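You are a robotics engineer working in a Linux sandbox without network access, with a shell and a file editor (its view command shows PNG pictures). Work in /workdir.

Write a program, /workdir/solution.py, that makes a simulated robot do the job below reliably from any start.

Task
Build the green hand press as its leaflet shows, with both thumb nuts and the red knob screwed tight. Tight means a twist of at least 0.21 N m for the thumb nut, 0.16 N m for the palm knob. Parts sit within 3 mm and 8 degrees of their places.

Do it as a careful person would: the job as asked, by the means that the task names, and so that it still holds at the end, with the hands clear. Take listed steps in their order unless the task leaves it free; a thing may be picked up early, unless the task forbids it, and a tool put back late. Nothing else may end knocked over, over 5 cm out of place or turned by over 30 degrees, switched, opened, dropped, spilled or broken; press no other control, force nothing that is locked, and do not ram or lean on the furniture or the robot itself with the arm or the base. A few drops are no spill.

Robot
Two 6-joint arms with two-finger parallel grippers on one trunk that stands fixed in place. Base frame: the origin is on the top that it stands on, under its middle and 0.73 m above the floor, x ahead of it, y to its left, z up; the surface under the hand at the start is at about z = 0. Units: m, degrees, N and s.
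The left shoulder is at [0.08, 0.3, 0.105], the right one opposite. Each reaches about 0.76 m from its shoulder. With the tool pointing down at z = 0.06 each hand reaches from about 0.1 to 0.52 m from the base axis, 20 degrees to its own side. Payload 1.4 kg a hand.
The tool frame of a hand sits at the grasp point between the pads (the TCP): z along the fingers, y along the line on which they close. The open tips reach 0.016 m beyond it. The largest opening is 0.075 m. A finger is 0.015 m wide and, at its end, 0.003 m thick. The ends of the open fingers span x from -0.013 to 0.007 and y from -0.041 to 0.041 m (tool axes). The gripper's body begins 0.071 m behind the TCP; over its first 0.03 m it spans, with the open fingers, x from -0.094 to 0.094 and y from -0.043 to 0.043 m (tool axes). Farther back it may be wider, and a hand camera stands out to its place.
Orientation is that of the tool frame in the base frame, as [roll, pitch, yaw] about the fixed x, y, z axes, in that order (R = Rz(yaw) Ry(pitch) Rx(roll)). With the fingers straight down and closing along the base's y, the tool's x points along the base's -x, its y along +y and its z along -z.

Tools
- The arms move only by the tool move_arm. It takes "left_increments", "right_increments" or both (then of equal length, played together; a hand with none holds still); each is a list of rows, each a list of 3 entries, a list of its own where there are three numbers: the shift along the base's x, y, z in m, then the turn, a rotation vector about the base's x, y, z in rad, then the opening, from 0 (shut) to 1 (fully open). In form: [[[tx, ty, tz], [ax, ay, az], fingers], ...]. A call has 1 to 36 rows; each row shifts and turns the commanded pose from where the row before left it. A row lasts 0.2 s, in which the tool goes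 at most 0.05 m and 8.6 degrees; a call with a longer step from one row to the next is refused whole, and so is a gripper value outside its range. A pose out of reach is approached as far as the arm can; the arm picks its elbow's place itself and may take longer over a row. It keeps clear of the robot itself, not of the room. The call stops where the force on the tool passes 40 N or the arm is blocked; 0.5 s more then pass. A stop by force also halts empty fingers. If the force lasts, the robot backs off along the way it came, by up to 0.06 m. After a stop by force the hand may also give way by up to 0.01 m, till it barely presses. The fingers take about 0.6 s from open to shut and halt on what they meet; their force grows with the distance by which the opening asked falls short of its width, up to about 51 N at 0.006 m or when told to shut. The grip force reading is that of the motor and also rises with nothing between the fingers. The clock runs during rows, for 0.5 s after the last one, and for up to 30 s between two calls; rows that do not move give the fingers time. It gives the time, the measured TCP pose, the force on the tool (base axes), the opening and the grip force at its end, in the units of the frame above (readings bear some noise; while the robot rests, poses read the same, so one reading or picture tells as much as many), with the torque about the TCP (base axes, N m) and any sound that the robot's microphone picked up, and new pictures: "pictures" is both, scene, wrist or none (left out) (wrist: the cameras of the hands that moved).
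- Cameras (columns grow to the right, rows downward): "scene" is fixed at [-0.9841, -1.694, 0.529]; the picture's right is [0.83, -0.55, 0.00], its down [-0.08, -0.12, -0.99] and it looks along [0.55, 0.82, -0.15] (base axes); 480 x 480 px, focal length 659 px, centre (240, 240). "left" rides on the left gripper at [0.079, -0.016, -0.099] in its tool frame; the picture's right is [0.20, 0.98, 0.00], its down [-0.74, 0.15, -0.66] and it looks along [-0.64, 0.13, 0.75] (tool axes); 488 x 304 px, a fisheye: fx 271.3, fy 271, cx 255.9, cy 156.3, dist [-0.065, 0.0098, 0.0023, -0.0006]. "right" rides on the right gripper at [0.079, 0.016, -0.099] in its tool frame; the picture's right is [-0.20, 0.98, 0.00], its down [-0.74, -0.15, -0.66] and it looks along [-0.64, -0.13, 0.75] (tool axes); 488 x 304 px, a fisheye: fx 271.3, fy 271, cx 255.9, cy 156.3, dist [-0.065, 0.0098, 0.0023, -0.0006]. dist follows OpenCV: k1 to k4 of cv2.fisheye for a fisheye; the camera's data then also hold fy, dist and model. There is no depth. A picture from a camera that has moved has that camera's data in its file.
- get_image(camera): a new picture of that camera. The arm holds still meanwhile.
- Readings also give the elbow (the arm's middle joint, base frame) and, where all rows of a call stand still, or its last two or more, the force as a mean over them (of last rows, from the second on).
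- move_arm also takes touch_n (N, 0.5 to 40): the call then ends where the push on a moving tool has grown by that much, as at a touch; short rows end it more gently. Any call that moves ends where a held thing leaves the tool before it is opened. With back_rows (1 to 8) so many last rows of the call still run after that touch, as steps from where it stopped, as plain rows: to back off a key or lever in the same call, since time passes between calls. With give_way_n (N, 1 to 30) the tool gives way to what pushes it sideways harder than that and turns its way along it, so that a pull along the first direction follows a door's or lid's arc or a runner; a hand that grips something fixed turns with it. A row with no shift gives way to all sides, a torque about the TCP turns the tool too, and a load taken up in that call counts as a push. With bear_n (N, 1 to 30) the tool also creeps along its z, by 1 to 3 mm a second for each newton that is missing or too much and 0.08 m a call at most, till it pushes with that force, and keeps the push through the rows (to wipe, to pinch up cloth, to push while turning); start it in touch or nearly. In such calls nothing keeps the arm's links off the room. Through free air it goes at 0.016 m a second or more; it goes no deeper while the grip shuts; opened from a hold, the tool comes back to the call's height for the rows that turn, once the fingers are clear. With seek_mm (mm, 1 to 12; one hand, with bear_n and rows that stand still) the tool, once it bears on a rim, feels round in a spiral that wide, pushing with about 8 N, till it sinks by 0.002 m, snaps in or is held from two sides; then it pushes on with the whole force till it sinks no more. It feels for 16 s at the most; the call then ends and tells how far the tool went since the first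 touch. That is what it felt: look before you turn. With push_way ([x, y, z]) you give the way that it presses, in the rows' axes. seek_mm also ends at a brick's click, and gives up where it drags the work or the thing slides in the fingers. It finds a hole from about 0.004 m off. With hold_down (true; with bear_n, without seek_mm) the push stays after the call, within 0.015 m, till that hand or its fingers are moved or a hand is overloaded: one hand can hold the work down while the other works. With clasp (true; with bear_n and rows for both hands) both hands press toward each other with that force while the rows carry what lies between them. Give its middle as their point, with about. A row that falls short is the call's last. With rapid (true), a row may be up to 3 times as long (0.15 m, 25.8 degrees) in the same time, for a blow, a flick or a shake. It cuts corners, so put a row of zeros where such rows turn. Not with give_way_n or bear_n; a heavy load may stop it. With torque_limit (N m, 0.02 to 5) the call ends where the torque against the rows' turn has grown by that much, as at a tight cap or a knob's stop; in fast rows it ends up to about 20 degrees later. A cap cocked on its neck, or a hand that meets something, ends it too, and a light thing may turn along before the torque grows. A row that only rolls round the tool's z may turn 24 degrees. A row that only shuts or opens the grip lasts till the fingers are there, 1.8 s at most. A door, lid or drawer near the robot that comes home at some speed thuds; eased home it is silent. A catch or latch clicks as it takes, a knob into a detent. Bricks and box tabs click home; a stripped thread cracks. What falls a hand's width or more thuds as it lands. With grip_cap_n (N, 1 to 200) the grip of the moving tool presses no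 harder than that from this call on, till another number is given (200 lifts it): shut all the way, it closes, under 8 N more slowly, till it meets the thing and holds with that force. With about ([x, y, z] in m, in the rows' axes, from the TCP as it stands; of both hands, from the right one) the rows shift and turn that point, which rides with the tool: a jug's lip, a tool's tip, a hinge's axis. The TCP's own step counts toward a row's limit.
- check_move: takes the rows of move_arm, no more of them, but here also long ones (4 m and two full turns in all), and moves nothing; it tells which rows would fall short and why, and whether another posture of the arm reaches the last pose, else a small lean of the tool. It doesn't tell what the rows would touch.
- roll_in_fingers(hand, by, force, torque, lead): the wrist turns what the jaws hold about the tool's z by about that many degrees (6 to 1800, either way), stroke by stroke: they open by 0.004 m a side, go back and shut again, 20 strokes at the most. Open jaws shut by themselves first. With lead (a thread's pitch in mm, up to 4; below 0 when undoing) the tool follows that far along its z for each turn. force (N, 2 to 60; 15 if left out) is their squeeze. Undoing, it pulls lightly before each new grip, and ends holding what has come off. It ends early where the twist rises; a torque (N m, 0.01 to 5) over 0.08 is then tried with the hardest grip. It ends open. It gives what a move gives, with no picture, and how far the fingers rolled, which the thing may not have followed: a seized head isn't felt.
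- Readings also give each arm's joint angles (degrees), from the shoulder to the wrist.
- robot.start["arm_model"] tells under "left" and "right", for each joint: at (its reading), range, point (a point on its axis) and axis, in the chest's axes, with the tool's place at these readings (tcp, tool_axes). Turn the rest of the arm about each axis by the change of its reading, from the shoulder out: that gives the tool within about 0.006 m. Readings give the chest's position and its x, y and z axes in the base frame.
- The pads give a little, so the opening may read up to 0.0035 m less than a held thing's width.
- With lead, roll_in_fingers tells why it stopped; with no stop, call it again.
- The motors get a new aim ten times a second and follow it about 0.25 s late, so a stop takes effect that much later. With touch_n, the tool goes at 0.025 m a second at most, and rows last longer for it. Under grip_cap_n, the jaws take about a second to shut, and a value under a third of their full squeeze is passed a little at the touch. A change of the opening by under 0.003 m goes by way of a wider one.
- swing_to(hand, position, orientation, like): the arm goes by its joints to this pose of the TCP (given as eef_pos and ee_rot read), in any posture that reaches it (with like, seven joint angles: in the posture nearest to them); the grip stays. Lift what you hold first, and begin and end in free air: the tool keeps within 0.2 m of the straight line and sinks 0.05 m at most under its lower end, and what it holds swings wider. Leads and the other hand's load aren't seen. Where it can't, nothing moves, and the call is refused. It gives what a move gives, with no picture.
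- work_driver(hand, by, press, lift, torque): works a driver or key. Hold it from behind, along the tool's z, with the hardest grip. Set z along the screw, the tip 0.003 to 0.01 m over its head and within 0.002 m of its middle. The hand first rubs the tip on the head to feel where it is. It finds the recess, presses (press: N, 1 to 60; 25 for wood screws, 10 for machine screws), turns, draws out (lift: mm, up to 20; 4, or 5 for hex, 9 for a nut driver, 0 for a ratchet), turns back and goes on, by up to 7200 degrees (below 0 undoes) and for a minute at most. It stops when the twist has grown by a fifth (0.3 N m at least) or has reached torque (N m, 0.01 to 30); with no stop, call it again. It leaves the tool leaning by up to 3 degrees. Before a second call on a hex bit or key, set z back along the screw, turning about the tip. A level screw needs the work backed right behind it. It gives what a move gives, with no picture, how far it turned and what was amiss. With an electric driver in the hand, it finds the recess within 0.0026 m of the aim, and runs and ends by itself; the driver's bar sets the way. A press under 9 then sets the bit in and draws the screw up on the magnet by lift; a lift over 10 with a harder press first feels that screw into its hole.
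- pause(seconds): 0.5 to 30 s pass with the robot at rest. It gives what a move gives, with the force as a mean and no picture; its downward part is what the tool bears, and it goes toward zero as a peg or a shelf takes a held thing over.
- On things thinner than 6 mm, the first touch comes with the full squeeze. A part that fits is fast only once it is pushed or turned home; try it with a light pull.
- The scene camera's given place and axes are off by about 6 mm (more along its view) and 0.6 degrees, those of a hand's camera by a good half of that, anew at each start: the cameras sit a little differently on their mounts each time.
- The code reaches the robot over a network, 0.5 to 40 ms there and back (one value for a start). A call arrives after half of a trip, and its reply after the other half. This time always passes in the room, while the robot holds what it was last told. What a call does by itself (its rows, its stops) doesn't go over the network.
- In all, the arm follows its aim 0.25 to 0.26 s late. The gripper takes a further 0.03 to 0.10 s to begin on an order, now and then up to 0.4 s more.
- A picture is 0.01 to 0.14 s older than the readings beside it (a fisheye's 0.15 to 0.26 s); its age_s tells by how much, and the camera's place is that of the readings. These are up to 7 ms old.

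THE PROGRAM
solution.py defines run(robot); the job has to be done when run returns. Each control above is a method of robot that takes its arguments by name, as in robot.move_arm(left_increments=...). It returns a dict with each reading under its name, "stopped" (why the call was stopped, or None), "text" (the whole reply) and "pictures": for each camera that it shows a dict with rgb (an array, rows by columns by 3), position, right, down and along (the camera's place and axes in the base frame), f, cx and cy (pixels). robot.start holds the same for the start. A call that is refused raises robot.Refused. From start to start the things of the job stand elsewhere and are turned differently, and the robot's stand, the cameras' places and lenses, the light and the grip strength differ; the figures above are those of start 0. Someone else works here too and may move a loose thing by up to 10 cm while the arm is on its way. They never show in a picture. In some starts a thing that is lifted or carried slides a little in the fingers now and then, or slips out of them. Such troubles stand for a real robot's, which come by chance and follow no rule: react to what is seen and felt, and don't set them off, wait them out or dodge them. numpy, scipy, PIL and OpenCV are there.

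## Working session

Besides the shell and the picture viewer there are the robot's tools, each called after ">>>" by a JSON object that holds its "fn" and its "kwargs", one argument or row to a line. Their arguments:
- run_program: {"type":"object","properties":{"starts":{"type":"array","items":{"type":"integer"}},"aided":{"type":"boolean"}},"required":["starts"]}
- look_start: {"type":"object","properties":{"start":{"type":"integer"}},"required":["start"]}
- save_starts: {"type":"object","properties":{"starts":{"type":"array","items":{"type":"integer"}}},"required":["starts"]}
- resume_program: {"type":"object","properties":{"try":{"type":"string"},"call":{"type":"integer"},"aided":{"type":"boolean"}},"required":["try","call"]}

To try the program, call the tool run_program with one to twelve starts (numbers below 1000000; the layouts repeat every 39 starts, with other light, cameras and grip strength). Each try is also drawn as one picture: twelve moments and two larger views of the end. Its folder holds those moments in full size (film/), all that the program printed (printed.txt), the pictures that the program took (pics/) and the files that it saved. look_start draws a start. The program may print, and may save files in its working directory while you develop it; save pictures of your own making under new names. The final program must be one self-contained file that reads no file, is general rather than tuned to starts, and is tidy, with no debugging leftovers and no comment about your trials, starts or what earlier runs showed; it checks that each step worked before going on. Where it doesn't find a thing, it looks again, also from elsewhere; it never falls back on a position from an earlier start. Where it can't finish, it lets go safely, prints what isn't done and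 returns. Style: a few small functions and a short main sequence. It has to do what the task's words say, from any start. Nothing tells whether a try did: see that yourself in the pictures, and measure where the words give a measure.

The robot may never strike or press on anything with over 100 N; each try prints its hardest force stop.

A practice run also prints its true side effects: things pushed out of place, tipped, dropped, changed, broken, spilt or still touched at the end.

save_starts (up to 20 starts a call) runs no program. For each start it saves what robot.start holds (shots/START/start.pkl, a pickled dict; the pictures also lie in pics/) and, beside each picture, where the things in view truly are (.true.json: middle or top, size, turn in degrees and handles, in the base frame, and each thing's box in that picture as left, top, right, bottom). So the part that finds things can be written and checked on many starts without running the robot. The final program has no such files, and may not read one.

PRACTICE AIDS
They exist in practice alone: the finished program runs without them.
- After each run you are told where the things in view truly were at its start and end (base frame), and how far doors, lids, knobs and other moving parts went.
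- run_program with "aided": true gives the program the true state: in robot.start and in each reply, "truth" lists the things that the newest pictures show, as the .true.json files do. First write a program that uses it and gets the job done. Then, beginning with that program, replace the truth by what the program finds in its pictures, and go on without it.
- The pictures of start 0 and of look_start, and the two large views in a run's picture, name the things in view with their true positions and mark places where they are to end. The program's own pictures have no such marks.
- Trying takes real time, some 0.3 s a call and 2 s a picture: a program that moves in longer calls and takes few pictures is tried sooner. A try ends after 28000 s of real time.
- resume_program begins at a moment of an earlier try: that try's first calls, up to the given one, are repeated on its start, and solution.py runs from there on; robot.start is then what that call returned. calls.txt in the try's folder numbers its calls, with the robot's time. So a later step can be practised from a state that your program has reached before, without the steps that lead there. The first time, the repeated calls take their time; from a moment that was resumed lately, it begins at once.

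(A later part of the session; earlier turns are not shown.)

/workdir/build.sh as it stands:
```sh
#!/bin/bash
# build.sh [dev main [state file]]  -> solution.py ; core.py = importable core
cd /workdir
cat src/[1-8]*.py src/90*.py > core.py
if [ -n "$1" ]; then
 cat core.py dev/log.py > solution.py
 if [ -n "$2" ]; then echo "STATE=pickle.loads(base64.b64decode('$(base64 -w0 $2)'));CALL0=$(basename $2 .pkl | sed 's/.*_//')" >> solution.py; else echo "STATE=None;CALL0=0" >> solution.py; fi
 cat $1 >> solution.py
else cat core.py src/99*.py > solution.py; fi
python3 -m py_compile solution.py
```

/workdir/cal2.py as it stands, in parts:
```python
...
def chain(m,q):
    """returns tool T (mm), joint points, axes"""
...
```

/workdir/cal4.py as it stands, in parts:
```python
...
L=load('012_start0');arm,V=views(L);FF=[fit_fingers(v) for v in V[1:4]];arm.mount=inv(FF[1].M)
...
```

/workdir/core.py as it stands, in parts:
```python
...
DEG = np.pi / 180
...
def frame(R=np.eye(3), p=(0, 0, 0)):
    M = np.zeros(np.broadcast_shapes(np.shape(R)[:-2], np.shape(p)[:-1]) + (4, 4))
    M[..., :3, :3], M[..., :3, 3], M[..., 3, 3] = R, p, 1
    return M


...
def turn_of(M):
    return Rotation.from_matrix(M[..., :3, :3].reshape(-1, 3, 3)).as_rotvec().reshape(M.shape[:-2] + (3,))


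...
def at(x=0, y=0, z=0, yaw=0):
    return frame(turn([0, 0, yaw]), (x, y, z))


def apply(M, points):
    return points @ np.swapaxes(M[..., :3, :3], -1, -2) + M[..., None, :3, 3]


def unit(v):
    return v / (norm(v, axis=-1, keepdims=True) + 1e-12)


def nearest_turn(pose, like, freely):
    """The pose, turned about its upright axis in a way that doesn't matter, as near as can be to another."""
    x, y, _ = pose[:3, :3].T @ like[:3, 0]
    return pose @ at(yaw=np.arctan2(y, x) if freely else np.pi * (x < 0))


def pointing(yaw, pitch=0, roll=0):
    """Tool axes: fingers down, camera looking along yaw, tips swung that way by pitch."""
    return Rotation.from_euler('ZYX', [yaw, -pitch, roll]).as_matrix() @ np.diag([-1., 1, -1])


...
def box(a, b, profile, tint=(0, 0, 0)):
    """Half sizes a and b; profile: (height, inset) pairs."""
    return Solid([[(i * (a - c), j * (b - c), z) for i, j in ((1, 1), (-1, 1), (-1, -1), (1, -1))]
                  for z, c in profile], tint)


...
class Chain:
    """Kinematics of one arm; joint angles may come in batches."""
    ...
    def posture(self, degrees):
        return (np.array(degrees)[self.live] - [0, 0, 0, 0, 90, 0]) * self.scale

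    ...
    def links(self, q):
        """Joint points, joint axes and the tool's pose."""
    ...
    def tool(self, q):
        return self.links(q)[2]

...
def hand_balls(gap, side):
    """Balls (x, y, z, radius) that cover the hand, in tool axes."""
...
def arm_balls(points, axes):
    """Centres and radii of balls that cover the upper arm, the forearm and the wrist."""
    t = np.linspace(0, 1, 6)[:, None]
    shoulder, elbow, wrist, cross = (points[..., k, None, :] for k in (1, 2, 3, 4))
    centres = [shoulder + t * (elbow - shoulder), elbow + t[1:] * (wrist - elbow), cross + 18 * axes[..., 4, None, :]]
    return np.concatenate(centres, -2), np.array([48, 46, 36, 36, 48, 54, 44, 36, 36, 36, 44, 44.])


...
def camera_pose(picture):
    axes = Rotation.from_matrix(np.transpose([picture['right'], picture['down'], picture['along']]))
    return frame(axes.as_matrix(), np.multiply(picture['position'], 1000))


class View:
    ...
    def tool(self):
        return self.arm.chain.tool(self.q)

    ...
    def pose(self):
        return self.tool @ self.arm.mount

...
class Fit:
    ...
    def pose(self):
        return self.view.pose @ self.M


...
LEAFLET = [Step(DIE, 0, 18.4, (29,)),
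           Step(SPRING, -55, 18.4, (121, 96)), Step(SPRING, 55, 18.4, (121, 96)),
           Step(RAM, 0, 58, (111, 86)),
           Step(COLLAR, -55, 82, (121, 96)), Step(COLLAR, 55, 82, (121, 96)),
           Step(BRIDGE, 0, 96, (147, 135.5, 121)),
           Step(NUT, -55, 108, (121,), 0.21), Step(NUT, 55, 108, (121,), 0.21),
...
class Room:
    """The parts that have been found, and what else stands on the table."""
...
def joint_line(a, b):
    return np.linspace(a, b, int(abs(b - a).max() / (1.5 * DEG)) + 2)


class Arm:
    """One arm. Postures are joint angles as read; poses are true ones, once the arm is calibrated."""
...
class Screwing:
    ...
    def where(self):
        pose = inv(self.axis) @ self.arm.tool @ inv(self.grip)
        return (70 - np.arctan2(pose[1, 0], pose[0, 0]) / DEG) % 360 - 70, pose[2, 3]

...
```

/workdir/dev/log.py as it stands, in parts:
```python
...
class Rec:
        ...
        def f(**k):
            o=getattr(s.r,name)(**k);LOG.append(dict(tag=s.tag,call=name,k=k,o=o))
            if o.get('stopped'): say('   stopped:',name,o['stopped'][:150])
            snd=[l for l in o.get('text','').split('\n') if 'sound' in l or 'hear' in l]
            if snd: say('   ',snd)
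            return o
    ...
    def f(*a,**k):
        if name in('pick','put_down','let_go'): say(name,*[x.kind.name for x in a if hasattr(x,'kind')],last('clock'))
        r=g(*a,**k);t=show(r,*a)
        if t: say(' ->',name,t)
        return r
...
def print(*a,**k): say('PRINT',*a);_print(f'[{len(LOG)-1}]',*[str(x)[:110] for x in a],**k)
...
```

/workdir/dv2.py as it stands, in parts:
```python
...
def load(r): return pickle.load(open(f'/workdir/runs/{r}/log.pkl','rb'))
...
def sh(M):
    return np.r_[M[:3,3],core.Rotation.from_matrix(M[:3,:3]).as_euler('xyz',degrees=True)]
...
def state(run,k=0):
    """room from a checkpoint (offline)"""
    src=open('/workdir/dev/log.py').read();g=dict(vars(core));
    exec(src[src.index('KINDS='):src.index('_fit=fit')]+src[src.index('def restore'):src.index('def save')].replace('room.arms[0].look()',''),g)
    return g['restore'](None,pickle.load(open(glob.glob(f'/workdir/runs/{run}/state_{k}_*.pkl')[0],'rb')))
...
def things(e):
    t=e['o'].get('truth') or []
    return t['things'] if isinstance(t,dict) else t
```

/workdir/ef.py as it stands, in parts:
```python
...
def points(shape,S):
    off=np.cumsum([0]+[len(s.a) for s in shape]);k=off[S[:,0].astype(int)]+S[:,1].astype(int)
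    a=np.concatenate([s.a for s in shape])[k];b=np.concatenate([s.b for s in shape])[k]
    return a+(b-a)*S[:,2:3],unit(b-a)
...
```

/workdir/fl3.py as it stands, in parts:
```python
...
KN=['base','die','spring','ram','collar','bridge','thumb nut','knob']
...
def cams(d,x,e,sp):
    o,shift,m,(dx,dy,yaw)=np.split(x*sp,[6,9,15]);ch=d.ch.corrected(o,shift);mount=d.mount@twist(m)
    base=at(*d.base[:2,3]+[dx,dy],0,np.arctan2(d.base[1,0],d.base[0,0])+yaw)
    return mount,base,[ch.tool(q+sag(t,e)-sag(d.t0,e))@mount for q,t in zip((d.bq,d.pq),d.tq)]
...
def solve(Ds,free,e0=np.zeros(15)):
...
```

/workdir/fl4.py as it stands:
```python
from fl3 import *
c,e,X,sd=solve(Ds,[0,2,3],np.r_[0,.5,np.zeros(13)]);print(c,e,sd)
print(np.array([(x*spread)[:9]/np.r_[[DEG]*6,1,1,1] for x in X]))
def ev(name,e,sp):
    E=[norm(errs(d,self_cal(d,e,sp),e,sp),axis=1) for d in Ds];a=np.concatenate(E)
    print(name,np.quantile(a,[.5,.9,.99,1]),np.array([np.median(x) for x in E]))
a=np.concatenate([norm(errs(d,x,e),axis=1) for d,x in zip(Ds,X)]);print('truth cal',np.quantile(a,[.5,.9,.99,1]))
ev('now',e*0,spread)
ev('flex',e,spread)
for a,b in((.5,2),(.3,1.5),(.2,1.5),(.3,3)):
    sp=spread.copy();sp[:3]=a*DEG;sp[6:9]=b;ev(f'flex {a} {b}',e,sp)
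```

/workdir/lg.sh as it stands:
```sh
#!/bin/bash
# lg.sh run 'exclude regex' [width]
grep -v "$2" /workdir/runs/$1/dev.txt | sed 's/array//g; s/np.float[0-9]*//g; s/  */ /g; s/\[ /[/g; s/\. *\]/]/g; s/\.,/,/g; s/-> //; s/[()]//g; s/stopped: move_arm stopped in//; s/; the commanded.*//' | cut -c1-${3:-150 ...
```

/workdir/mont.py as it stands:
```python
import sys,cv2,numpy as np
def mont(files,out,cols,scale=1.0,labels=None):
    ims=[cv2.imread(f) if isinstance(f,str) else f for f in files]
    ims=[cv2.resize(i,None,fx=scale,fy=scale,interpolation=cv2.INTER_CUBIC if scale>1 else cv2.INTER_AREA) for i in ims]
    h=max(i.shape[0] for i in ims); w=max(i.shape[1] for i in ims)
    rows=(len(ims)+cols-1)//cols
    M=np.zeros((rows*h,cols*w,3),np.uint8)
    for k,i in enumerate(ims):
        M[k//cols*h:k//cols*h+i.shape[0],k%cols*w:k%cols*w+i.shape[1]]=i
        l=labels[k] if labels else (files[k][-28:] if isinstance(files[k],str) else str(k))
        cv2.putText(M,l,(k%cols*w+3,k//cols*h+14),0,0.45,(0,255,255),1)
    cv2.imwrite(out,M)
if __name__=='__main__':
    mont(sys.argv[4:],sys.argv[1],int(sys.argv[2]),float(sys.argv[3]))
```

```bash
cd /workdir; export OMP_NUM_THREADS=1; cat > fl5.py <<'E'
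from fl3 import *
c,e,X,sd=solve(Ds,[],np.r_[1,.5,1.9,4.2,np.zeros(11)])
R=[]
for d,x in zip(Ds,X):
    mount,base,(cb,cp)=cams(d,x,e,spread);pose=cp@d.p;dist=norm(d.p[:,:3,3],axis=1);true=norm(d.P[:,:3,3]-cp[:,:3,3],axis=1)
    R+=list(zip(d.k,dist,dist-true,pose[:,2,3],[f[6] for f in d.parts]))
    print(d.r,'base',norm(d.b[:,:3,3],axis=1).round(),(cb@d.b)[:,2,3])
R=np.array(R)
for k in range(1,8):
    for lo,hi in((0,200),(200,280),(280,400)):
        r=R[(R[:,0]==k)&(R[:,1]>lo)&(R[:,1]<hi)]
        if len(r): print(KN[k],lo,len(r),'range err',np.median(r[:,2]).round(1),r[:,2].std().round(1),'z',np.median(r[:,3]).round(1),r[:,3].std().round(1))
E
python3 fl5.py; cat > ev1.py <<'E'
import sys
from dv2 import *
from core import *
for r in sys.argv[1:]:
    E=pickle.load(open(f'runs/{r}/ev.pkl','rb'));L=load(r)
    T=[x for e in L[::-1] for x in things(e) if x['name']=='press bridge'][0];B=at(*np.array(T['centre'][:2])*1000,0,T['yaw']*DEG)
    room=state(r,0);B=nearest_turn(B,room.built[0].pose,False);print(r,sh(B),sh(room.built[0].pose))
    for s in range(10):
        st=LEAFLET[s];h=st.kind.points[:,2].max();rows=[]
        for e in E:
            if e['step']==s and e['tag']=='sight' and e['true'] is not None and abs(e['force'][2])<4:
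                c=(e['pose']@at(z=h/2))[:3,3]-e['home'][:3,3]+[0,0,st.z];t=e['true'][0]-(B@at(st.x))[:3,3];d=c-t
                ray=unit(c-[0,0,st.z]+e['home'][:3,3]-e['fits'][-1][4][:3,3]);tx=unit(ray*[1,1,0])
                rows.append([d@tx,np.cross(tx,d)[2],d[2],ray[2],e['true'][2],e['fits'][-1][3][2,3],e['fits'][-1][1]])
        if rows: rows=np.array(rows);print(' ',st.kind.name,len(rows),'err along/across/z',np.median(rows[:,:3],0),'sd',rows[:,:3].std(0),'rayz,tilt,basez,q',np.median(rows[:,3:],0))
E
python3 ev1.py 026_start0 026_start13
```

```text
009_start12 base [391. 349. 313.] [ 0.57 -1.48  0.6 ]
009_start21 base [300. 391. 387. 343.] [-1.12 -0.02  0.81 -0.53]
009_start3 base [377. 385. 340.] [ 0.    1.79 -0.  ]
009_start34 base [310. 388. 350. 459.] [-0.05 -0.35  1.58 -3.05]
009_start7 base [302. 388. 379. 336.] [-0.15 -0.15  0.5  -0.09]
009_start9 base [400. 353. 329.] [0.75 0.91 0.41]
015_start3 base [338. 296. 267. 292. 283. 272.] [-0.37 -0.14  0.18  0.26  0.19 -0.35]
026_start0 base [359. 317. 273. 326. 292. 290.] [-1.73 -1.05 -0.86 -1.21 -0.55 -0.8 ]
026_start13 base [277. 295. 289. 281. 293. 265.] [-0.46 -0.85  0.09 -0.36 -0.06 -0.1 ]
026_start20 base [334. 301. 249. 269. 332. 272.] [ 0.12 -1.32  0.56  0.34 -0.72 -0.38]
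026_start5 base [334. 304. 268. 322. 260. 311. 387.] [ 0.11 -0.2   0.42 -0.32  0.15 -0.82  1.45]
die 0 6 range err -0.7 1.7 z 0.9 2.1
die 200 1 range err -1.5 0.0 z 1.5 0.0
die 280 16 range err -3.0 1.4 z 2.5 1.5
spring 0 2 range err -1.3 2.2 z 1.6 1.8
spring 200 17 range err -1.5 1.6 z 1.6 1.5
spring 280 61 range err -0.2 2.5 z -0.2 2.2
ram 200 1 range err -2.6 0.0 z 2.2 0.0
ram 280 18 range err -1.6 2.7 z 1.4 2.4
collar 0 6 range err 0.0 1.3 z 0.2 1.2
collar 200 20 range err 0.0 1.3 z -0.2 1.3
collar 280 98 range err 0.1 1.6 z -0.1 1.4
bridge 280 23 range err -1.2 1.5 z 1.3 1.3
thumb nut 0 7 range err 1.2 2.3 z 0.3 1.4
thumb nut 200 12 range err 0.6 1.4 z -0.3 1.3
thumb nut 280 92 range err 0.1 2.0 z -0.4 1.7
knob 0 3 range err -2.3 1.2 z 2.2 1.2
knob 200 13 range err -3.2 1.7 z 2.6 1.6
knob 280 43 range err -0.5 4.0 z 0.4 2.0
026_start0 [348. 187.   0.   0.   0.  90.] [348.76 187.08   0.     0.     0.    89.64]
  die 3 err along/across/z [ 0.17 -0.21 -0.43] sd [0.52 0.43 0.17] rayz,tilt,basez,q [-0.54  0.    0.54  0.77]
  spring 6 err along/across/z [ 0.55 -0.83 -1.17] sd [0.27 0.33 0.47] rayz,tilt,basez,q [-0.86  1.   -0.15  0.82]
  spring 4 err along/across/z [-0.13  0.59  0.09] sd [0.38 0.3  0.57] rayz,tilt,basez,q [-0.86  1.   -0.17  0.73]
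  ram 5 err along/across/z [-1.01 -0.8   0.31] sd [0.18 0.1  0.41] rayz,tilt,basez,q [-0.65  1.   -0.41  0.8 ]
  collar 8 err along/across/z [ 3.27 -0.67 -1.86] sd [0.36 0.36 0.27] rayz,tilt,basez,q [-0.5   1.    0.75  0.84]
  collar 4 err along/across/z [-0.17 -0.77  0.78] sd [0.5  0.35 0.34] rayz,tilt,basez,q [-0.8   1.   -1.14  0.79]
  bridge 8 err along/across/z [ 0.68 -0.19 -0.77] sd [0.5 0.2 0.3] rayz,tilt,basez,q [-0.37  0.    1.07  0.79]
  thumb nut 5 err along/across/z [ 0.96 -1.23 -1.45] sd [0.28 0.2  0.29] rayz,tilt,basez,q [-0.79  0.    0.74  0.85]
  thumb nut 10 err along/across/z [ 0.38 -0.97 -1.89] sd [0.32 0.31 0.48] rayz,tilt,basez,q [-0.79  0.    0.66  0.88]
  knob 53 err along/across/z [ 1.3  -0.67 -2.3 ] sd [0.67 0.41 0.69] rayz,tilt,basez,q [-0.78  5.    1.45  0.83]
026_start13 [347. 137.   0.   0.   0.  90.] [349.75 137.8    0.     0.     0.    89.78]
  die 4 err along/across/z [ 0.58 -0.81 -0.86] sd [0.51 0.31 0.37] rayz,tilt,basez,q [-0.57  0.    0.44  0.84]
  spring 8 err along/across/z [-0.85 -0.4  -2.25] sd [0.87 0.77 1.68] rayz,tilt,basez,q [-0.87  2.5   0.69  0.79]
  spring 7 err along/across/z [-1.3  -1.12 -0.11] sd [0.44 0.61 0.35] rayz,tilt,basez,q [-0.88  1.   -0.78  0.85]
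  ram 4 err along/across/z [-0.15 -0.8   1.55] sd [0.53 0.3  0.79] rayz,tilt,basez,q [-0.77  1.   -0.06  0.94]
  collar 4 err along/across/z [ 0.31 -0.19 -1.01] sd [0.24 0.17 0.2 ] rayz,tilt,basez,q [-0.82  1.    0.4   0.82]
  collar 4 err along/across/z [-0.58 -0.87 -0.23] sd [0.53 0.29 0.15] rayz,tilt,basez,q [-0.81  0.5  -0.58  0.86]
  bridge 15 err along/across/z [ 0.03  0.35 -0.03] sd [0.56 0.28 0.5 ] rayz,tilt,basez,q [-0.83  1.   -0.02  0.95]
  thumb nut 5 err along/across/z [-0.13 -0.07 -1.48] sd [0.39 0.32 0.4 ] rayz,tilt,basez,q [-0.81  1.    0.22  0.8 ]
  thumb nut 39 err along/across/z [16.43  0.13 -4.55] sd [0.69 0.58 0.63] rayz,tilt,basez,q [-0.32  1.    0.    0.78]
```

```bash
cd /workdir; export OMP_NUM_THREADS=1; for r in 5 20; do ./lg.sh 026_start$r 'fit \|settle\|next_aside\|lookout\|^ *\[\[\|^ \[' 230 | tail -22; done; ls runs/026_start5/film
```

```text
[35] calibrate [0. 0.08 -0.15 0.28 0.65 4.44] [349.08 137.65 0. 0. 0. 90.31]
[53] find_parts wall 450.0 ram[530. 392.5] bridge[185. 182.5] die[265. -70] knob[277.5 295] collar[437.5 17.5] collar[375. 235] thumb nut[415. 80] thumb nut[370. -207.5] spring[300. 355] spring[357.5 405]
[54] choose_grip die [265. -70] merit 6.5 pitch 20 at [-4.36 0. 19.55] q [-63.82 34.72 72.24 72.39 19.34 84.31] direct True
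[57] locate [266.18 -70.56 1.42 -0. -0.03 27.21] true [267, -69, 8], -153.0, 0
[58] pick die 114.1
[60] locate [266.33 -70.83 1.92 -0.01 -0.17 27.32] true [267, -69, 8], -153.0, 0
[66] PRINT the die slipped out of the fingers
[67]  row 2 left hand: the held thing left the tool
[67] PRINT the arm was stopped on its way: stopped in row 2 left hand: the held thing left the tool
[69]  row 9 left hand: the arm was blocked forearm on something outside
[69] PRINT the arm was stopped on its way: stopped in row 9 left hand: the arm was blocked forearm on something outside
[70]  row 2 left hand: the arm was blocked forearm on something outside
[70] PRINT the arm was stopped on its way: stopped in row 2 left hand: the arm was blocked forearm on something outside
[71]  row 2 left hand: the arm was blocked forearm on something outside
[71] PRINT the arm was stopped on its way: stopped in row 2 left hand: the arm was blocked forearm on something outside
[71] PRINT built 0 cpu 17.205051718
[88] find_parts wall 450.0 ram[237.5 332.5] bridge[435. -170] die[155. 207.5] knob[222.5 145] collar[215. 85] collar[367.5 147.5] thumb nut[330. 240] thumb nut[437.5 195] spring[317.5 2.5] spring[242.5 212.5]
[89] choose_grip die [155. 207.5] merit 6.5 pitch 20 at [4.36 -0. 19.55] q [-33.23 -37.35 143.67 66.26 -20.09 -65.89] direct True
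[92] locate [148.98 208.46 1.63 0.06 0.05 88.43] true [149, 213, 8], -91.0, 0
[93] pick die 177.3
[95] locate [148.83 209.93 2.3 0.12 -0.01 88.89] true [149, 213, 8], -91.0, 0
[96]  row 3 left hand: the arm was blocked forearm on something outside
[98]  row 2 left hand: the arm was blocked forearm on something outside
[98] PRINT the hand did not get down to the die: left hand out of reach, approached as far as the arm can
[134] find_parts wall 450.0 ram[240. 332.5] bridge[435. -175] die[152.5 212.5] knob[222.5 147.5] collar[367.5 147.5] collar[215. 90] thumb nut[440. 195] thumb nut[332.5 240] spring[232.5 230] spring[327.5 0]
[135] choose_grip die [152.5 212.5] merit 5.7 pitch 20 at [4.36 -0. 19.55] q [-32.66 -40.65 144.97 65.32 -18.51 -56.15] direct True
[136]  row 12 left hand: the arm was blocked forearm on something outside
[136] PRINT the arm was stopped on its way: stopped in row 12 left hand: the arm was blocked forearm on something outside
[152] find_parts wall 450.0 ram[240. 330] bridge[435. -175] die[155. 207.5] knob[222.5 147.5] collar[215. 87.5] collar[367.5 152.5] thumb nut[440. 195] thumb nut[332.5 240] spring[322.5 17.5] spring[225. 232.5]
[153] choose_grip die [155. 207.5] merit 6.5 pitch 20 at [4.36 -0. 19.55] q [-33.58 -38.4 144.14 65.14 -19.25 -60.34] direct True
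[156] locate [148.65 208.98 1.95 0.03 0.03 88.58] true [149, 213, 8], -91.0, 0
[157] pick die 307.2
[159] locate [148.43 209.8 2.4 0.12 -0.01 88.8 ] true [149, 213, 8], -91.0, 0
[160]  row 2 left hand: the arm was blocked forearm on something outside
[161]  row 6 left hand: the arm was blocked forearm on something outside
[162] PRINT the hand did not get down to the die: stopped in row 6 left hand: the arm was blocked forearm on something outside
[163] PRINT the arm was stopped on its way: left hand out of reach, approached as far as the arm can
[163] PRINT built 0 cpu 54.841182501
00_0s.png
01_12s.png
02_19s.png
03_33s.png
04_50s.png
05_61s.png
06_75s.png
07_87s.png
08_99s.png
09_112s.png
10_119s.png
11_131s.png
```

View /workdir/runs/026_start20/film.png

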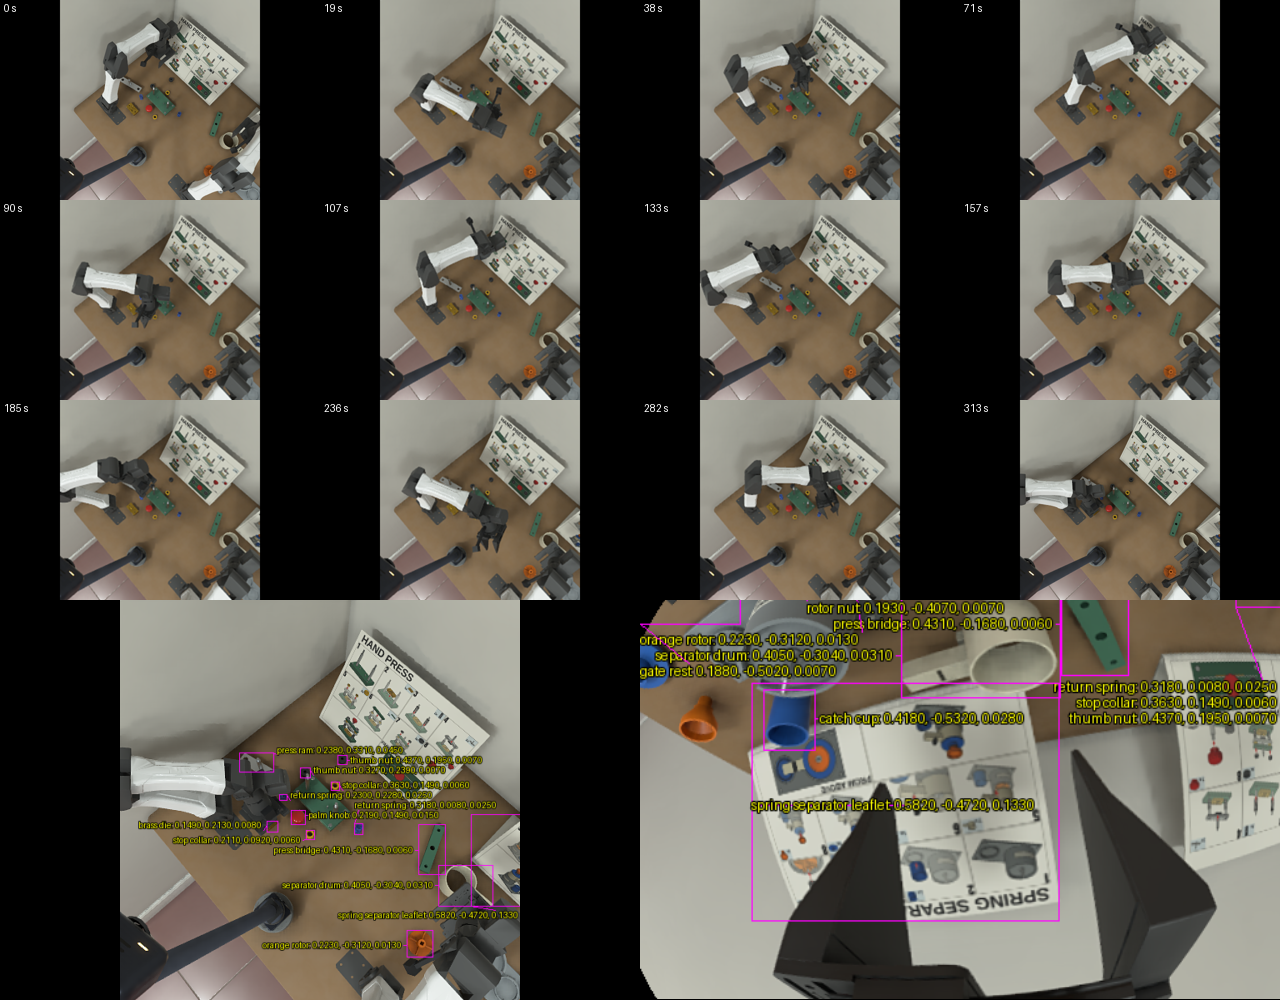

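```bash
cd /workdir; export OMP_NUM_THREADS=1; cat > am1.py <<'E'
import sys
from dv2 import *
from core import *
R=[]
for s in range(39):
    st=pickle.load(open(f'shots/{s}/start.pkl','rb'));p=st['pictures']['scene'];C=camera_pose(p)
    for side in('left','right'):
        ch=Chain(st,side);P,A,T=ch.links(ch.posture(st[side+'_joint angles']));c=apply(inv(C),P[2:3])[0];u=p['f']*c[:2]/c[2]+[p['cx'],p['cy']]
        if c[2]>0 and (u>25).all() and (u<455).all(): R.append((p['f']/c[2],s,side,abs(unit(P[2]-C[:3,3])[1]),u))
R.sort(key=lambda r:-r[0]*r[3]**2);ims=[];lab=[]
for sc,s,side,_,u in R[:6]:
    st=pickle.load(open(f'shots/{s}/start.pkl','rb'));p=st['pictures']['scene'];C=camera_pose(p);ch=Chain(st,side);P,A,T=ch.links(ch.posture(st[side+'_joint angles']))
    z=1.3/sc;im=cv2.resize(cv2.convertScaleAbs(p['rgb'][:,:,::-1],alpha=1.4),None,fx=z,fy=z,interpolation=cv2.INTER_CUBIC)
    for c,r in zip(*arm_balls(P,A)):
        c=apply(inv(C),c[None])[0];cv2.circle(im,tuple(np.int32((p['f']*c[:2]/c[2]+[p['cx'],p['cy']])*z)),int(r*p['f']/c[2]*z),(255,0,255),1)
    im=cv2.copyMakeBorder(im,500,500,500,500,0);x,y=np.int32(u*z)+500
    ims.append(im[y-180:y+420,x-300:x+300]);lab.append(f'{s} {side}')
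mont(ims,'tmp/a.png',3,.8,lab);print(P,A)
E
python3 am1.py
```

```text
[[ 60.   300.    64.  ]
 [ 80.   299.92 104.9 ]
 [189.93 299.51 344.94]
 [441.72 298.63 358.89]
 [481.91 298.57 285.18]
 [442.71 298.42 249.59]] [[ 0.    0.    1.  ]
 [ 0.    1.    0.  ]
 [ 0.    1.    0.  ]
 [ 0.    1.    0.  ]
 [ 1.   -0.    0.01]
 [-0.01  0.01  1.  ]]
```

View /workdir/tmp/a.png

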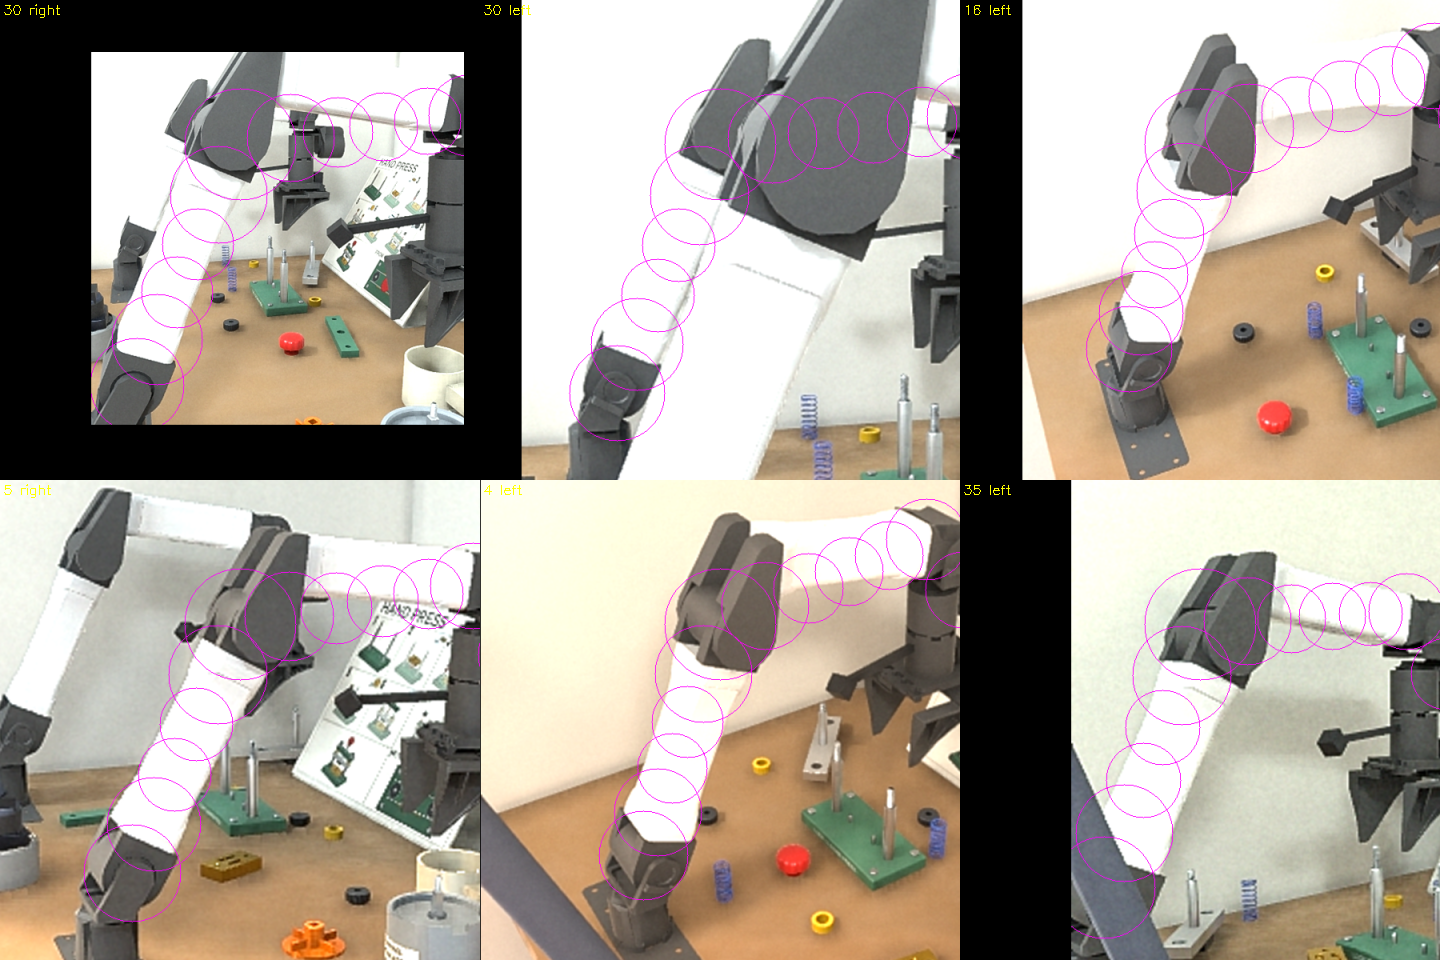

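```bash
cd /workdir; export OMP_NUM_THREADS=1; python3 - <<'E'
from dv2 import *
from core import *
for r,ii in(('026_start5',[69,70,71]),('026_start20',[95,96,97,98,136,160,161,162,163])):
    L=load(r);ch=Chain(L[0]['o'],'left')
    for i in ii:
        o=L[i]['o']
        if 'left_joint angles' not in o: continue
        q=ch.posture(o['left_joint angles']);P,A,T=ch.links(q);d=unit(P[3]-P[2]);c=P[2]+14*d+58*np.cross(d,A[2])
        print(r,i,q/DEG,'elbow',P[2],'corner',c,'wrist',P[3],'tcp',T[:3,3],o['left_force'],(o['stopped'] or '')[28:90],[v for k,v in o.items() if 'reach' in k])
E
```

```text
026_start5 69 [-63.4 -27.8 104.3  70.4   1.4  87.8] elbow [ 13.74 392.09 338.58] corner [  7.42 404.72 396.55] wrist [114.07 191.61 454.1 ] tcp [136.83  57.17 251.07] [0.3, 0.5, -0.9] : the arm was blocked (forearm on something outside); the comm []
026_start5 70 [-65.2 -25.9 103.8  69.9   1.6  88.4] elbow [ 19.94 386.4  342.54] corner [ 14.61 397.93 400.83] wrist [115.07 180.37 452.55] tcp [132.96  48.01 247.62] [-0.1, 0.7, -1.7] : the arm was blocked (forearm on something outside); the comm []
026_start5 71 [-65.2 -27.7 104.3  70.    1.2  89.2] elbow [ 16.83 393.12 338.8 ] corner [ 10.95 405.85 396.79] wrist [110.9  189.41 453.93] tcp [129.66  52.36 252.29] [0.5, 0.0, 0.0] : the arm was blocked (forearm on something outside); the comm []
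026_start20 96 [-33.  -38.5 146.3  63.7 -19.7 -61.7] elbow [-61.07 378.6  311.82] corner [-45.92 368.77 368.69] wrist [149.95 241.62 294.03] tcp [152.26 216.83  50.03] [0.6, -1.0, 0.1] : the arm was blocked (forearm on something outside); the comm []
026_start20 97 [-33.  -38.6 146.7  63.8 -19.8 -62.2] elbow [-61.37 378.79 311.53] corner [-45.98 368.8  368.31] wrist [149.56 241.87 292.42] tcp [150.66 217.71  48.34] [1.1, -0.5, -0.1]  ["row 2 (row 2: the arm would meet the robot's body; short by 0.005 m and 1.0 degrees)"]
026_start20 98 [-33.3 -38.7 146.5  63.7 -18.  -58.8] elbow [-61.26 379.63 311.25] corner [-46.16 369.72 368.11] wrist [149.04 241.55 293.45] tcp [151.83 221.11  49.  ] [4.0, 1.3, 0.3] : the arm was blocked (forearm on something outside); the comm []
026_start20 136 [-32.2 -38.3 132.5  76.7 -15.3 -59. ] elbow [-61.54 376.51 312.39] corner [-58.01 374.29 371.91] wrist [148.94 244.03 354.26] tcp [158.78 229.02 109.42] [-0.3, 1.9, -0.8] ): the arm was blocked (forearm on something outside); the com []
026_start20 160 [-33.1 -38.5 146.6  63.5 -18.8 -58.6] elbow [-60.93 378.81 311.82] corner [-45.55 368.79 368.59] wrist [149.76 241.52 292.71] tcp [150.8  219.37  48.48] [2.5, -0.2, 0.1] : the arm was blocked (forearm on something outside); the comm ["row 1 (row 1: the arm would meet the robot's body; short by 0.008 m and 2.0 degrees)"]
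026_start20 161 [-33.3 -38.7 151.5  58.6 -18.  -56.5] elbow [-61.26 379.63 311.25] corner [-42.08 367.03 366.32] wrist [146.94 242.92 271.59] tcp [148.33 222.34  27.23] [1.7, 0.6, -0.3] : the arm was blocked (forearm on something outside); the comm []
026_start20 162 [-33.2 -38.7 151.5  58.8 -18.1 -56.7] elbow [-61.4  379.42 311.25] corner [-42.2  366.85 366.32] wrist [147.04 243.08 271.59] tcp [147.74 222.71  27.21] [0.2, -0.2, -1.0]  ["row 1 (row 1: the arm would meet the robot's body; short by 0.016 m and 1.0 degrees)"]
026_start20 163 [-33.2 -38.7 151.5  58.8 -18.1 -56.7] elbow [-61.4  379.42 311.25] corner [-42.2  366.85 366.32] wrist [147.04 243.08 271.59] tcp [147.74 222.71  27.21] [-0.1, 0.3, -1.0]  ["row 1 (row 1: the arm would meet the robot's body; short by 0.029 m and 0.0 degrees)"]
```

```bash
cd /workdir; export OMP_NUM_THREADS=1; python3 - <<'E'
from dv2 import *
from core import *
ims=[];lab=[]
for s in (20,5,13,16,0,21):
    st=pickle.load(open(f'shots/{s}/start.pkl','rb'));p=st['pictures']['scene'];C=camera_pose(p);im=p['rgb'][:,:,::-1].copy()
    if s in(20,5,13):
      for y,col in((450,(255,0,255)),):
        pts=np.array([(x,y,z) for x in range(-200,700,20) for z in(0,)]+[(-61,y,z) for z in range(0,400,20)],float);c=apply(inv(C),pts)
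        for u in p['f']*c[:,:2]/c[:,2:]+[p['cx'],p['cy']]: cv2.circle(im,tuple(np.int32(u)),1,col,-1)
    ims.append(im);lab.append(str(s))
mont(ims,'tmp/a.png',3,1,lab)
E
```

```text
(no output)
```

View /workdir/tmp/a.png

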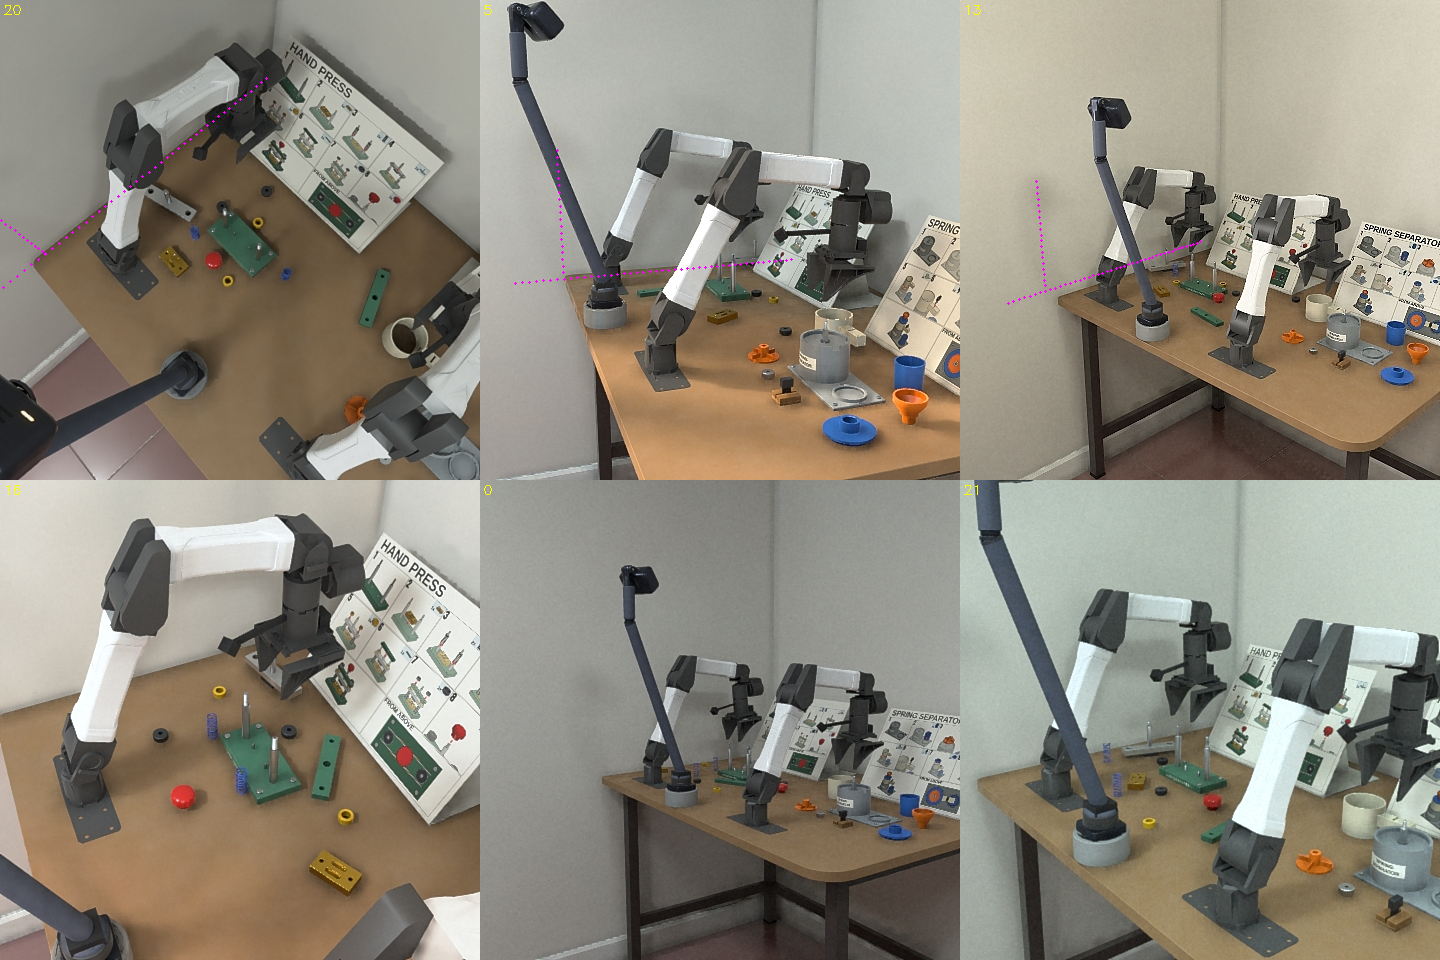

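```bash
cd /workdir; export OMP_NUM_THREADS=1
cat > dev/cm.py <<'E'
def run(robot):
    room=Room();arm=Arm(robot,'left',room);out=[];rng=np.random.default_rng(1)
    for n in range(260):
        while 1:
            a=rng.uniform(-80,100)*DEG;z=rng.uniform(15,200);R=pointing(rng.uniform(-180,180)*DEG,rng.uniform(-30,45)*DEG)
            rs=np.r_[260,np.arange(230,40,-8.)]
            G=np.array([frame(R,(60+r*np.cos(a),300+r*np.sin(a),z)) for r in rs])
            q,lean,miss=arm.solve(G);ok=np.cumprod((lean<.01)&(miss<.5))>0
            if ok.sum()>8: break
        q=q[ok];path=np.r_[joint_line(arm.q,q[0])[np.linspace(0,len(joint_line(arm.q,q[0]))-1,8).astype(int)[1:-1]],q]
        P=arm.chain.tool(path);rows=[];aim=arm.aim;op=rng.choice([.45,.65])
        for p in P: rows.append([((p-aim)[:3,3]/1000).tolist(),turn_of(p@inv(aim)).tolist(),float(op)]);aim=p
        try: o=robot.check_move(left_increments=rows)
        except robot.Refused as e: print(e);continue
        out.append((path,op,{k:v for k,v in o.items() if k!='pictures'}))
        if n<3: print(o['text'][:600])
    pickle.dump(out,open('cm.pkl','wb'))
E
./build.sh dev/cm.py
```

```text
(no output)
```

>>> {"fn": "run_program", "kwargs": {
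  "starts": [0]
}}

```text
start 0: the program ran to its end; ended at 7 s after 260 calls; force stops 0; side effects: none; picture: runs/027_start0/film.png
truly, at the start (base frame, m): brass die middle [0.153, 0.435, 0.008], turned 164.0 degrees; press ram middle [0.458, 0.271, 0.045], turned -135.0 degrees; press bridge middle [0.276, 0.117, 0.006], turned 113.0 degrees; return spring middle [0.346, 0.337, 0.025], turned -163.0 degrees; stop collar middle [0.358, 0.431, 0.006], turned -30.0 degrees; return spring middle [0.234, 0.295, 0.025], turned -34.0 degrees; stop collar middle [0.169, 0.057, 0.006], turned -99.0 degrees; thumb nut middle [0.4, -0.001, 0.007], turned 97.0 degrees; thumb nut middle [0.182, 0.202, 0.007], turned 47.0 degrees; palm knob middle [0.334, -0.071, 0.015], turned 162.0 degrees; separator drum middle [0.455, -0.254, 0.031], turned -86.0 degrees; orange rotor middle [0.273, -0.262, 0.013], turned -70.0 degrees; rotor nut middle [0.243, -0.357, 0.007], turned 90.0 degrees; catch cup middle [0.468, -0.482, 0.028], turned 90.0 degrees; hand press leaflet middle [0.632, 0.188, 0.133], turned -90.0 degrees; gate rest middle [0.238, -0.452, 0.007], turned 0.0 degrees
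truly, at the end (base frame, m): brass die middle [0.153, 0.435, 0.008], turned 164.0 degrees; press ram middle [0.458, 0.271, 0.045], turned -135.0 degrees; press bridge middle [0.276, 0.117, 0.006], turned 113.0 degrees; return spring middle [0.346, 0.337, 0.025], turned -163.0 degrees; stop collar middle [0.358, 0.431, 0.006], turned -30.0 degrees; return spring middle [0.234, 0.295, 0.025], turned -34.0 degrees; stop collar middle [0.169, 0.057, 0.006], turned -99.0 degrees; thumb nut middle [0.4, -0.001, 0.007], turned 97.0 degrees; thumb nut middle [0.182, 0.202, 0.007], turned 47.0 degrees; palm knob middle [0.334, -0.071, 0.015], turned 162.0 degrees; separator drum middle [0.455, -0.254, 0.031], turned -86.0 degrees; orange rotor middle [0.273, -0.262, 0.013], turned -70.0 degrees; rotor nut middle [0.243, -0.357, 0.007], turned 90.0 degrees; catch cup middle [0.468, -0.482, 0.028], turned 90.0 degrees; hand press leaflet middle [0.632, 0.188, 0.133], turned -90.0 degrees; gate rest middle [0.238, -0.452, 0.007], turned 0.0 degrees
[-1] left hand would fall short: row 21, 22, 23, 24, 25, 26, 27, 28, 29, 30, 31 (row 21: the arm would meet the rob
[-1] left hand would fall short: row 21, 22, 23, 24, 25, 26, 27, 28, 29, 30, 31 (row 21: the arm would meet the rob
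[-1] left hand would fall short: row 21, 22, 23, 24, 25, 26, 27, 28 (row 21: the arm would meet the robot's body; s
```

```bash
cd /workdir; export OMP_NUM_THREADS=1; cat > cm1.py <<'E'
import re
from dv2 import *
from core import *
C=pickle.load(open('runs/027_start0/cm.pkl','rb'));st=pickle.load(open('shots/0/start.pkl','rb'));ch=Chain(st,'left')
if __name__=='__main__':
  print(C[0][2]['text']);print(C[5][2]['text'])
Q=[];Y=[];GAP=[]
for path,op,o in C:
    m=re.search(r'row (\d+): ([^;]*)',o['text'])
    if not m: Q+=list(path[6:]);Y+=[0]*len(path[6:]);GAP+=[op*75]*len(path[6:]);continue
    k=int(m[1])-1
    if k<7 or 'body' not in m[2]: continue
    Q+=list(path[6:k+1]);Y+=[0]*(k-6)+[1];GAP+=[op*75]*(k-5)
Q,Y,GAP=map(np.array,(Q,Y,GAP))
if __name__=='__main__':
  print(len(Y),Y.sum());P,A,T=ch.links(Q);hb=hand_balls(40,'left');c=apply(T,hb[:,:3]);l,r=arm_balls(P,A)
  d=norm(c[:,:,None]-l[:,None,:8],axis=-1)-hb[:,3:]-r[:8];own=d.min((1,2))
  foot=(np.maximum(np.hypot(c[...,0]-60,c[...,1]-300)-45,c[...,2]-100)-hb[:,3]).min(1);own=np.minimum(own,foot)
  print(np.quantile(own[Y==1],[0,.1,.5,.9,1]),np.quantile(own[Y==0],[0,.01,.05]))
  for i in np.nonzero(Y)[0][np.argsort(-own[Y==1])][:40:2]:
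    a,b=np.unravel_index(d[i].argmin(),d[i].shape);print(Q[i]/DEG,round(own[i]),round(foot[i]),hb[a],b)
E
python3 cm1.py
```

```text
left hand would fall short: row 21, 22, 23, 24, 25, 26, 27, 28, 29, 30, 31 (row 21: the arm would meet the robot's body; short by 0.008 m and 0.0 degrees; no clear posture reaches the last pose from here)
every row is in reach
3838 191
[-18.03  -8.13   5.81  25.43  55.74] [-13.19  -3.97   6.13]
[-91.19  -8.61 140.03  55.56   8.33 -49.84] 56 72 [ -6. -30. -76.  16.] 0
[ 55.53 -28.71 152.92  29.49 -31.52 -46.6 ] 49 58 [  85.  -16. -105.   18.] 0
[-78.81 -16.77 144.81  58.39  23.61 -74.31] 48 69 [-54. -30. -76.  16.] 0
[ 94.99 -21.52 146.35  54.4    5.26  81.57] 45 67 [ -6.  30. -76.  16.] 0
[ 98.48 -25.96 138.27  67.87  -0.7   76.72] 39 59 [-24.  32. -53.  12.] 0
[-59.37   2.64 127.51  76.8   -8.03  15.36] 35 50 [  85.  -16. -105.   18.] 1
[ 42.77   2.82 136.36  64.09  16.07 -32.78] 30 48 [  85.  -16. -105.   18.] 1
[ 102.31  -26.37  136.02   77.37  -15.59 -114.6 ] 29 44 [-44. -32. -53.  12.] 0
[-76.34 -25.45 139.49  70.98  12.27 112.43] 28 47 [-64.  32. -53.  12.] 0
[ 41.17 -24.94 148.03  61.94  31.16  99.62] 26 48 [ -6.  30. -76.  16.] 0
[ 28.4  -14.9  136.25  73.01  13.99 -43.36] 25 46 [ -4. -32. -53.  12.] 0
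[-37.26 -28.59 147.44  63.35 -19.99  83.62] 20 43 [-54.  30. -76.  16.] 0
[   6.25  -32.93  143.33   65.84   14.56 -104.66] 19 39 [-80. -32. -53.  12.] 0
[ 54.91 -29.99 149.67  60.23  21.44 -90.25] 17 40 [-78. -30. -76.  16.] 0
[ 42.77 -31.1  146.59  64.77   6.24 -87.7 ] 17 39 [-54. -30. -76.  16.] 0
[-12.27 -31.02 146.05  66.16 -15.05  85.47] 17 39 [-54.  30. -76.  16.] 0
[  5.41 -27.9  143.69  67.5    6.95 -64.66] 16 35 [ -4. -32. -53.  12.] 0
[-67.64 -32.59 144.51  68.83  10.64 -85.94] 14 35 [-64. -32. -53.  12.] 0
[ 115.46  -32.36  141.87   77.45  -41.   -100.53] 14 30 [ -6. -30. -76.  16.] 0
[ 14.9  -35.58 136.87  79.11 -13.68 -91.66] 14 30 [-14.  -28.5 -32.    8.5] 0
```

```bash
cd /workdir; export OMP_NUM_THREADS=1; cat > cm2.py <<'E'
from cm1 import *
from scipy.optimize import differential_evolution as de
P,A,T=ch.links(Q);hb=np.array([hand_balls(g,'left') for g in GAP]);c=hb[...,:3]@np.swapaxes(T[:,:3,:3],1,2)+T[:,None,:3,3];R=hb[...,3]
keep=(Y==1)|(np.roll(Y,-1)==1)|(np.roll(Y,-2)==1)|(np.roll(Y,-4)==1)|(np.r_[norm(np.diff(T[:,:3,3],axis=0),axis=1)>35,1]>0)
P,A,T,c,R,Y,Q=[a[keep] for a in(P,A,T,c,R,Y,Q)]
def seg(a,b):
    d=(b-a)[:,None];t=np.clip(((c-a[:,None])*d).sum(-1)/(d*d).sum(-1),0,1);return norm(c-a[:,None]-t[...,None]*d,axis=-1)-R
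up=seg(P[:,1],P[:,2]);cam=slice(-6,None);hand=slice(0,-6)
def model(x):
    b=abs(c-[60,300,0])-x[:3];box=norm(b.clip(0),axis=-1)+b.max(-1).clip(max=0)-R
    return np.array([up[:,hand].min(1)-x[3],up[:,cam].min(1)-x[4],box[:,hand].min(1)-x[5],box[:,cam].min(1)-x[6]])
def cost(x):
    m=model(x).min(0);return np.sqrt(np.where(Y==1,m,-m).clip(0)).sum()
s=de(cost,[(0,100),(0,140),(0,140),(20,90),(20,90),(-10,40),(-10,40)],maxiter=25,popsize=8,seed=0,polish=False);print(s.x,s.fun)
m=model(s.x);k=m.argmin(0);m=m.min(0)
print(np.quantile(m[Y==1],[0,.1,.5,.9,.97,1]),np.quantile(m[Y==0],[0,.01,.05,.2]),np.bincount(k[Y==1]))
for i in np.nonzero(Y)[0][np.argsort(-m[Y==1])][:8]: print(Q[i]/DEG,T[i,:3,3],round(m[i]),k[i])
E
time python3 cm2.py
```

```text
[ 27.4  118.42  55.72  57.76  41.69   2.86  -1.76] 293.37912680772735
[-22.8  -13.33  -2.24   4.31   7.83  12.8 ] [-15.48 -11.88  -6.98   2.41] [110  49  31   1]
[ 28.4  -14.9  136.25  73.01  13.99 -43.36] [119.31 411.17  71.09] 13 2
[-84.37 -24.3  137.77  78.86  28.02 114.95] [115.33 177.96  65.28] 12 2
[-38.28 -28.51 141.72  67.25  -0.8   60.61] [128.57 194.29  56.16] 10 0
[   6.25  -32.93  143.33   65.84   14.56 -104.66] [202.87 399.32  74.55] 10 0
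[-14.03  -8.44 148.12  58.18 -20.38  47.23] [126.07 192.71  19.37] 9 2
[-31.91 -34.46 142.53  69.58  24.93 -95.6 ] [232.59 322.11  97.94] 8 0
[-38.51 -37.01 152.32  35.1    7.83  13.48] [216.21 191.84  35.5 ] 8 1
[ 21.96 -30.25 144.21  70.22  21.32 -78.67] [125.37 435.    76.56] 7 0
real	0m9.768s
user	0m9.686s
sys	0m0.064s
```

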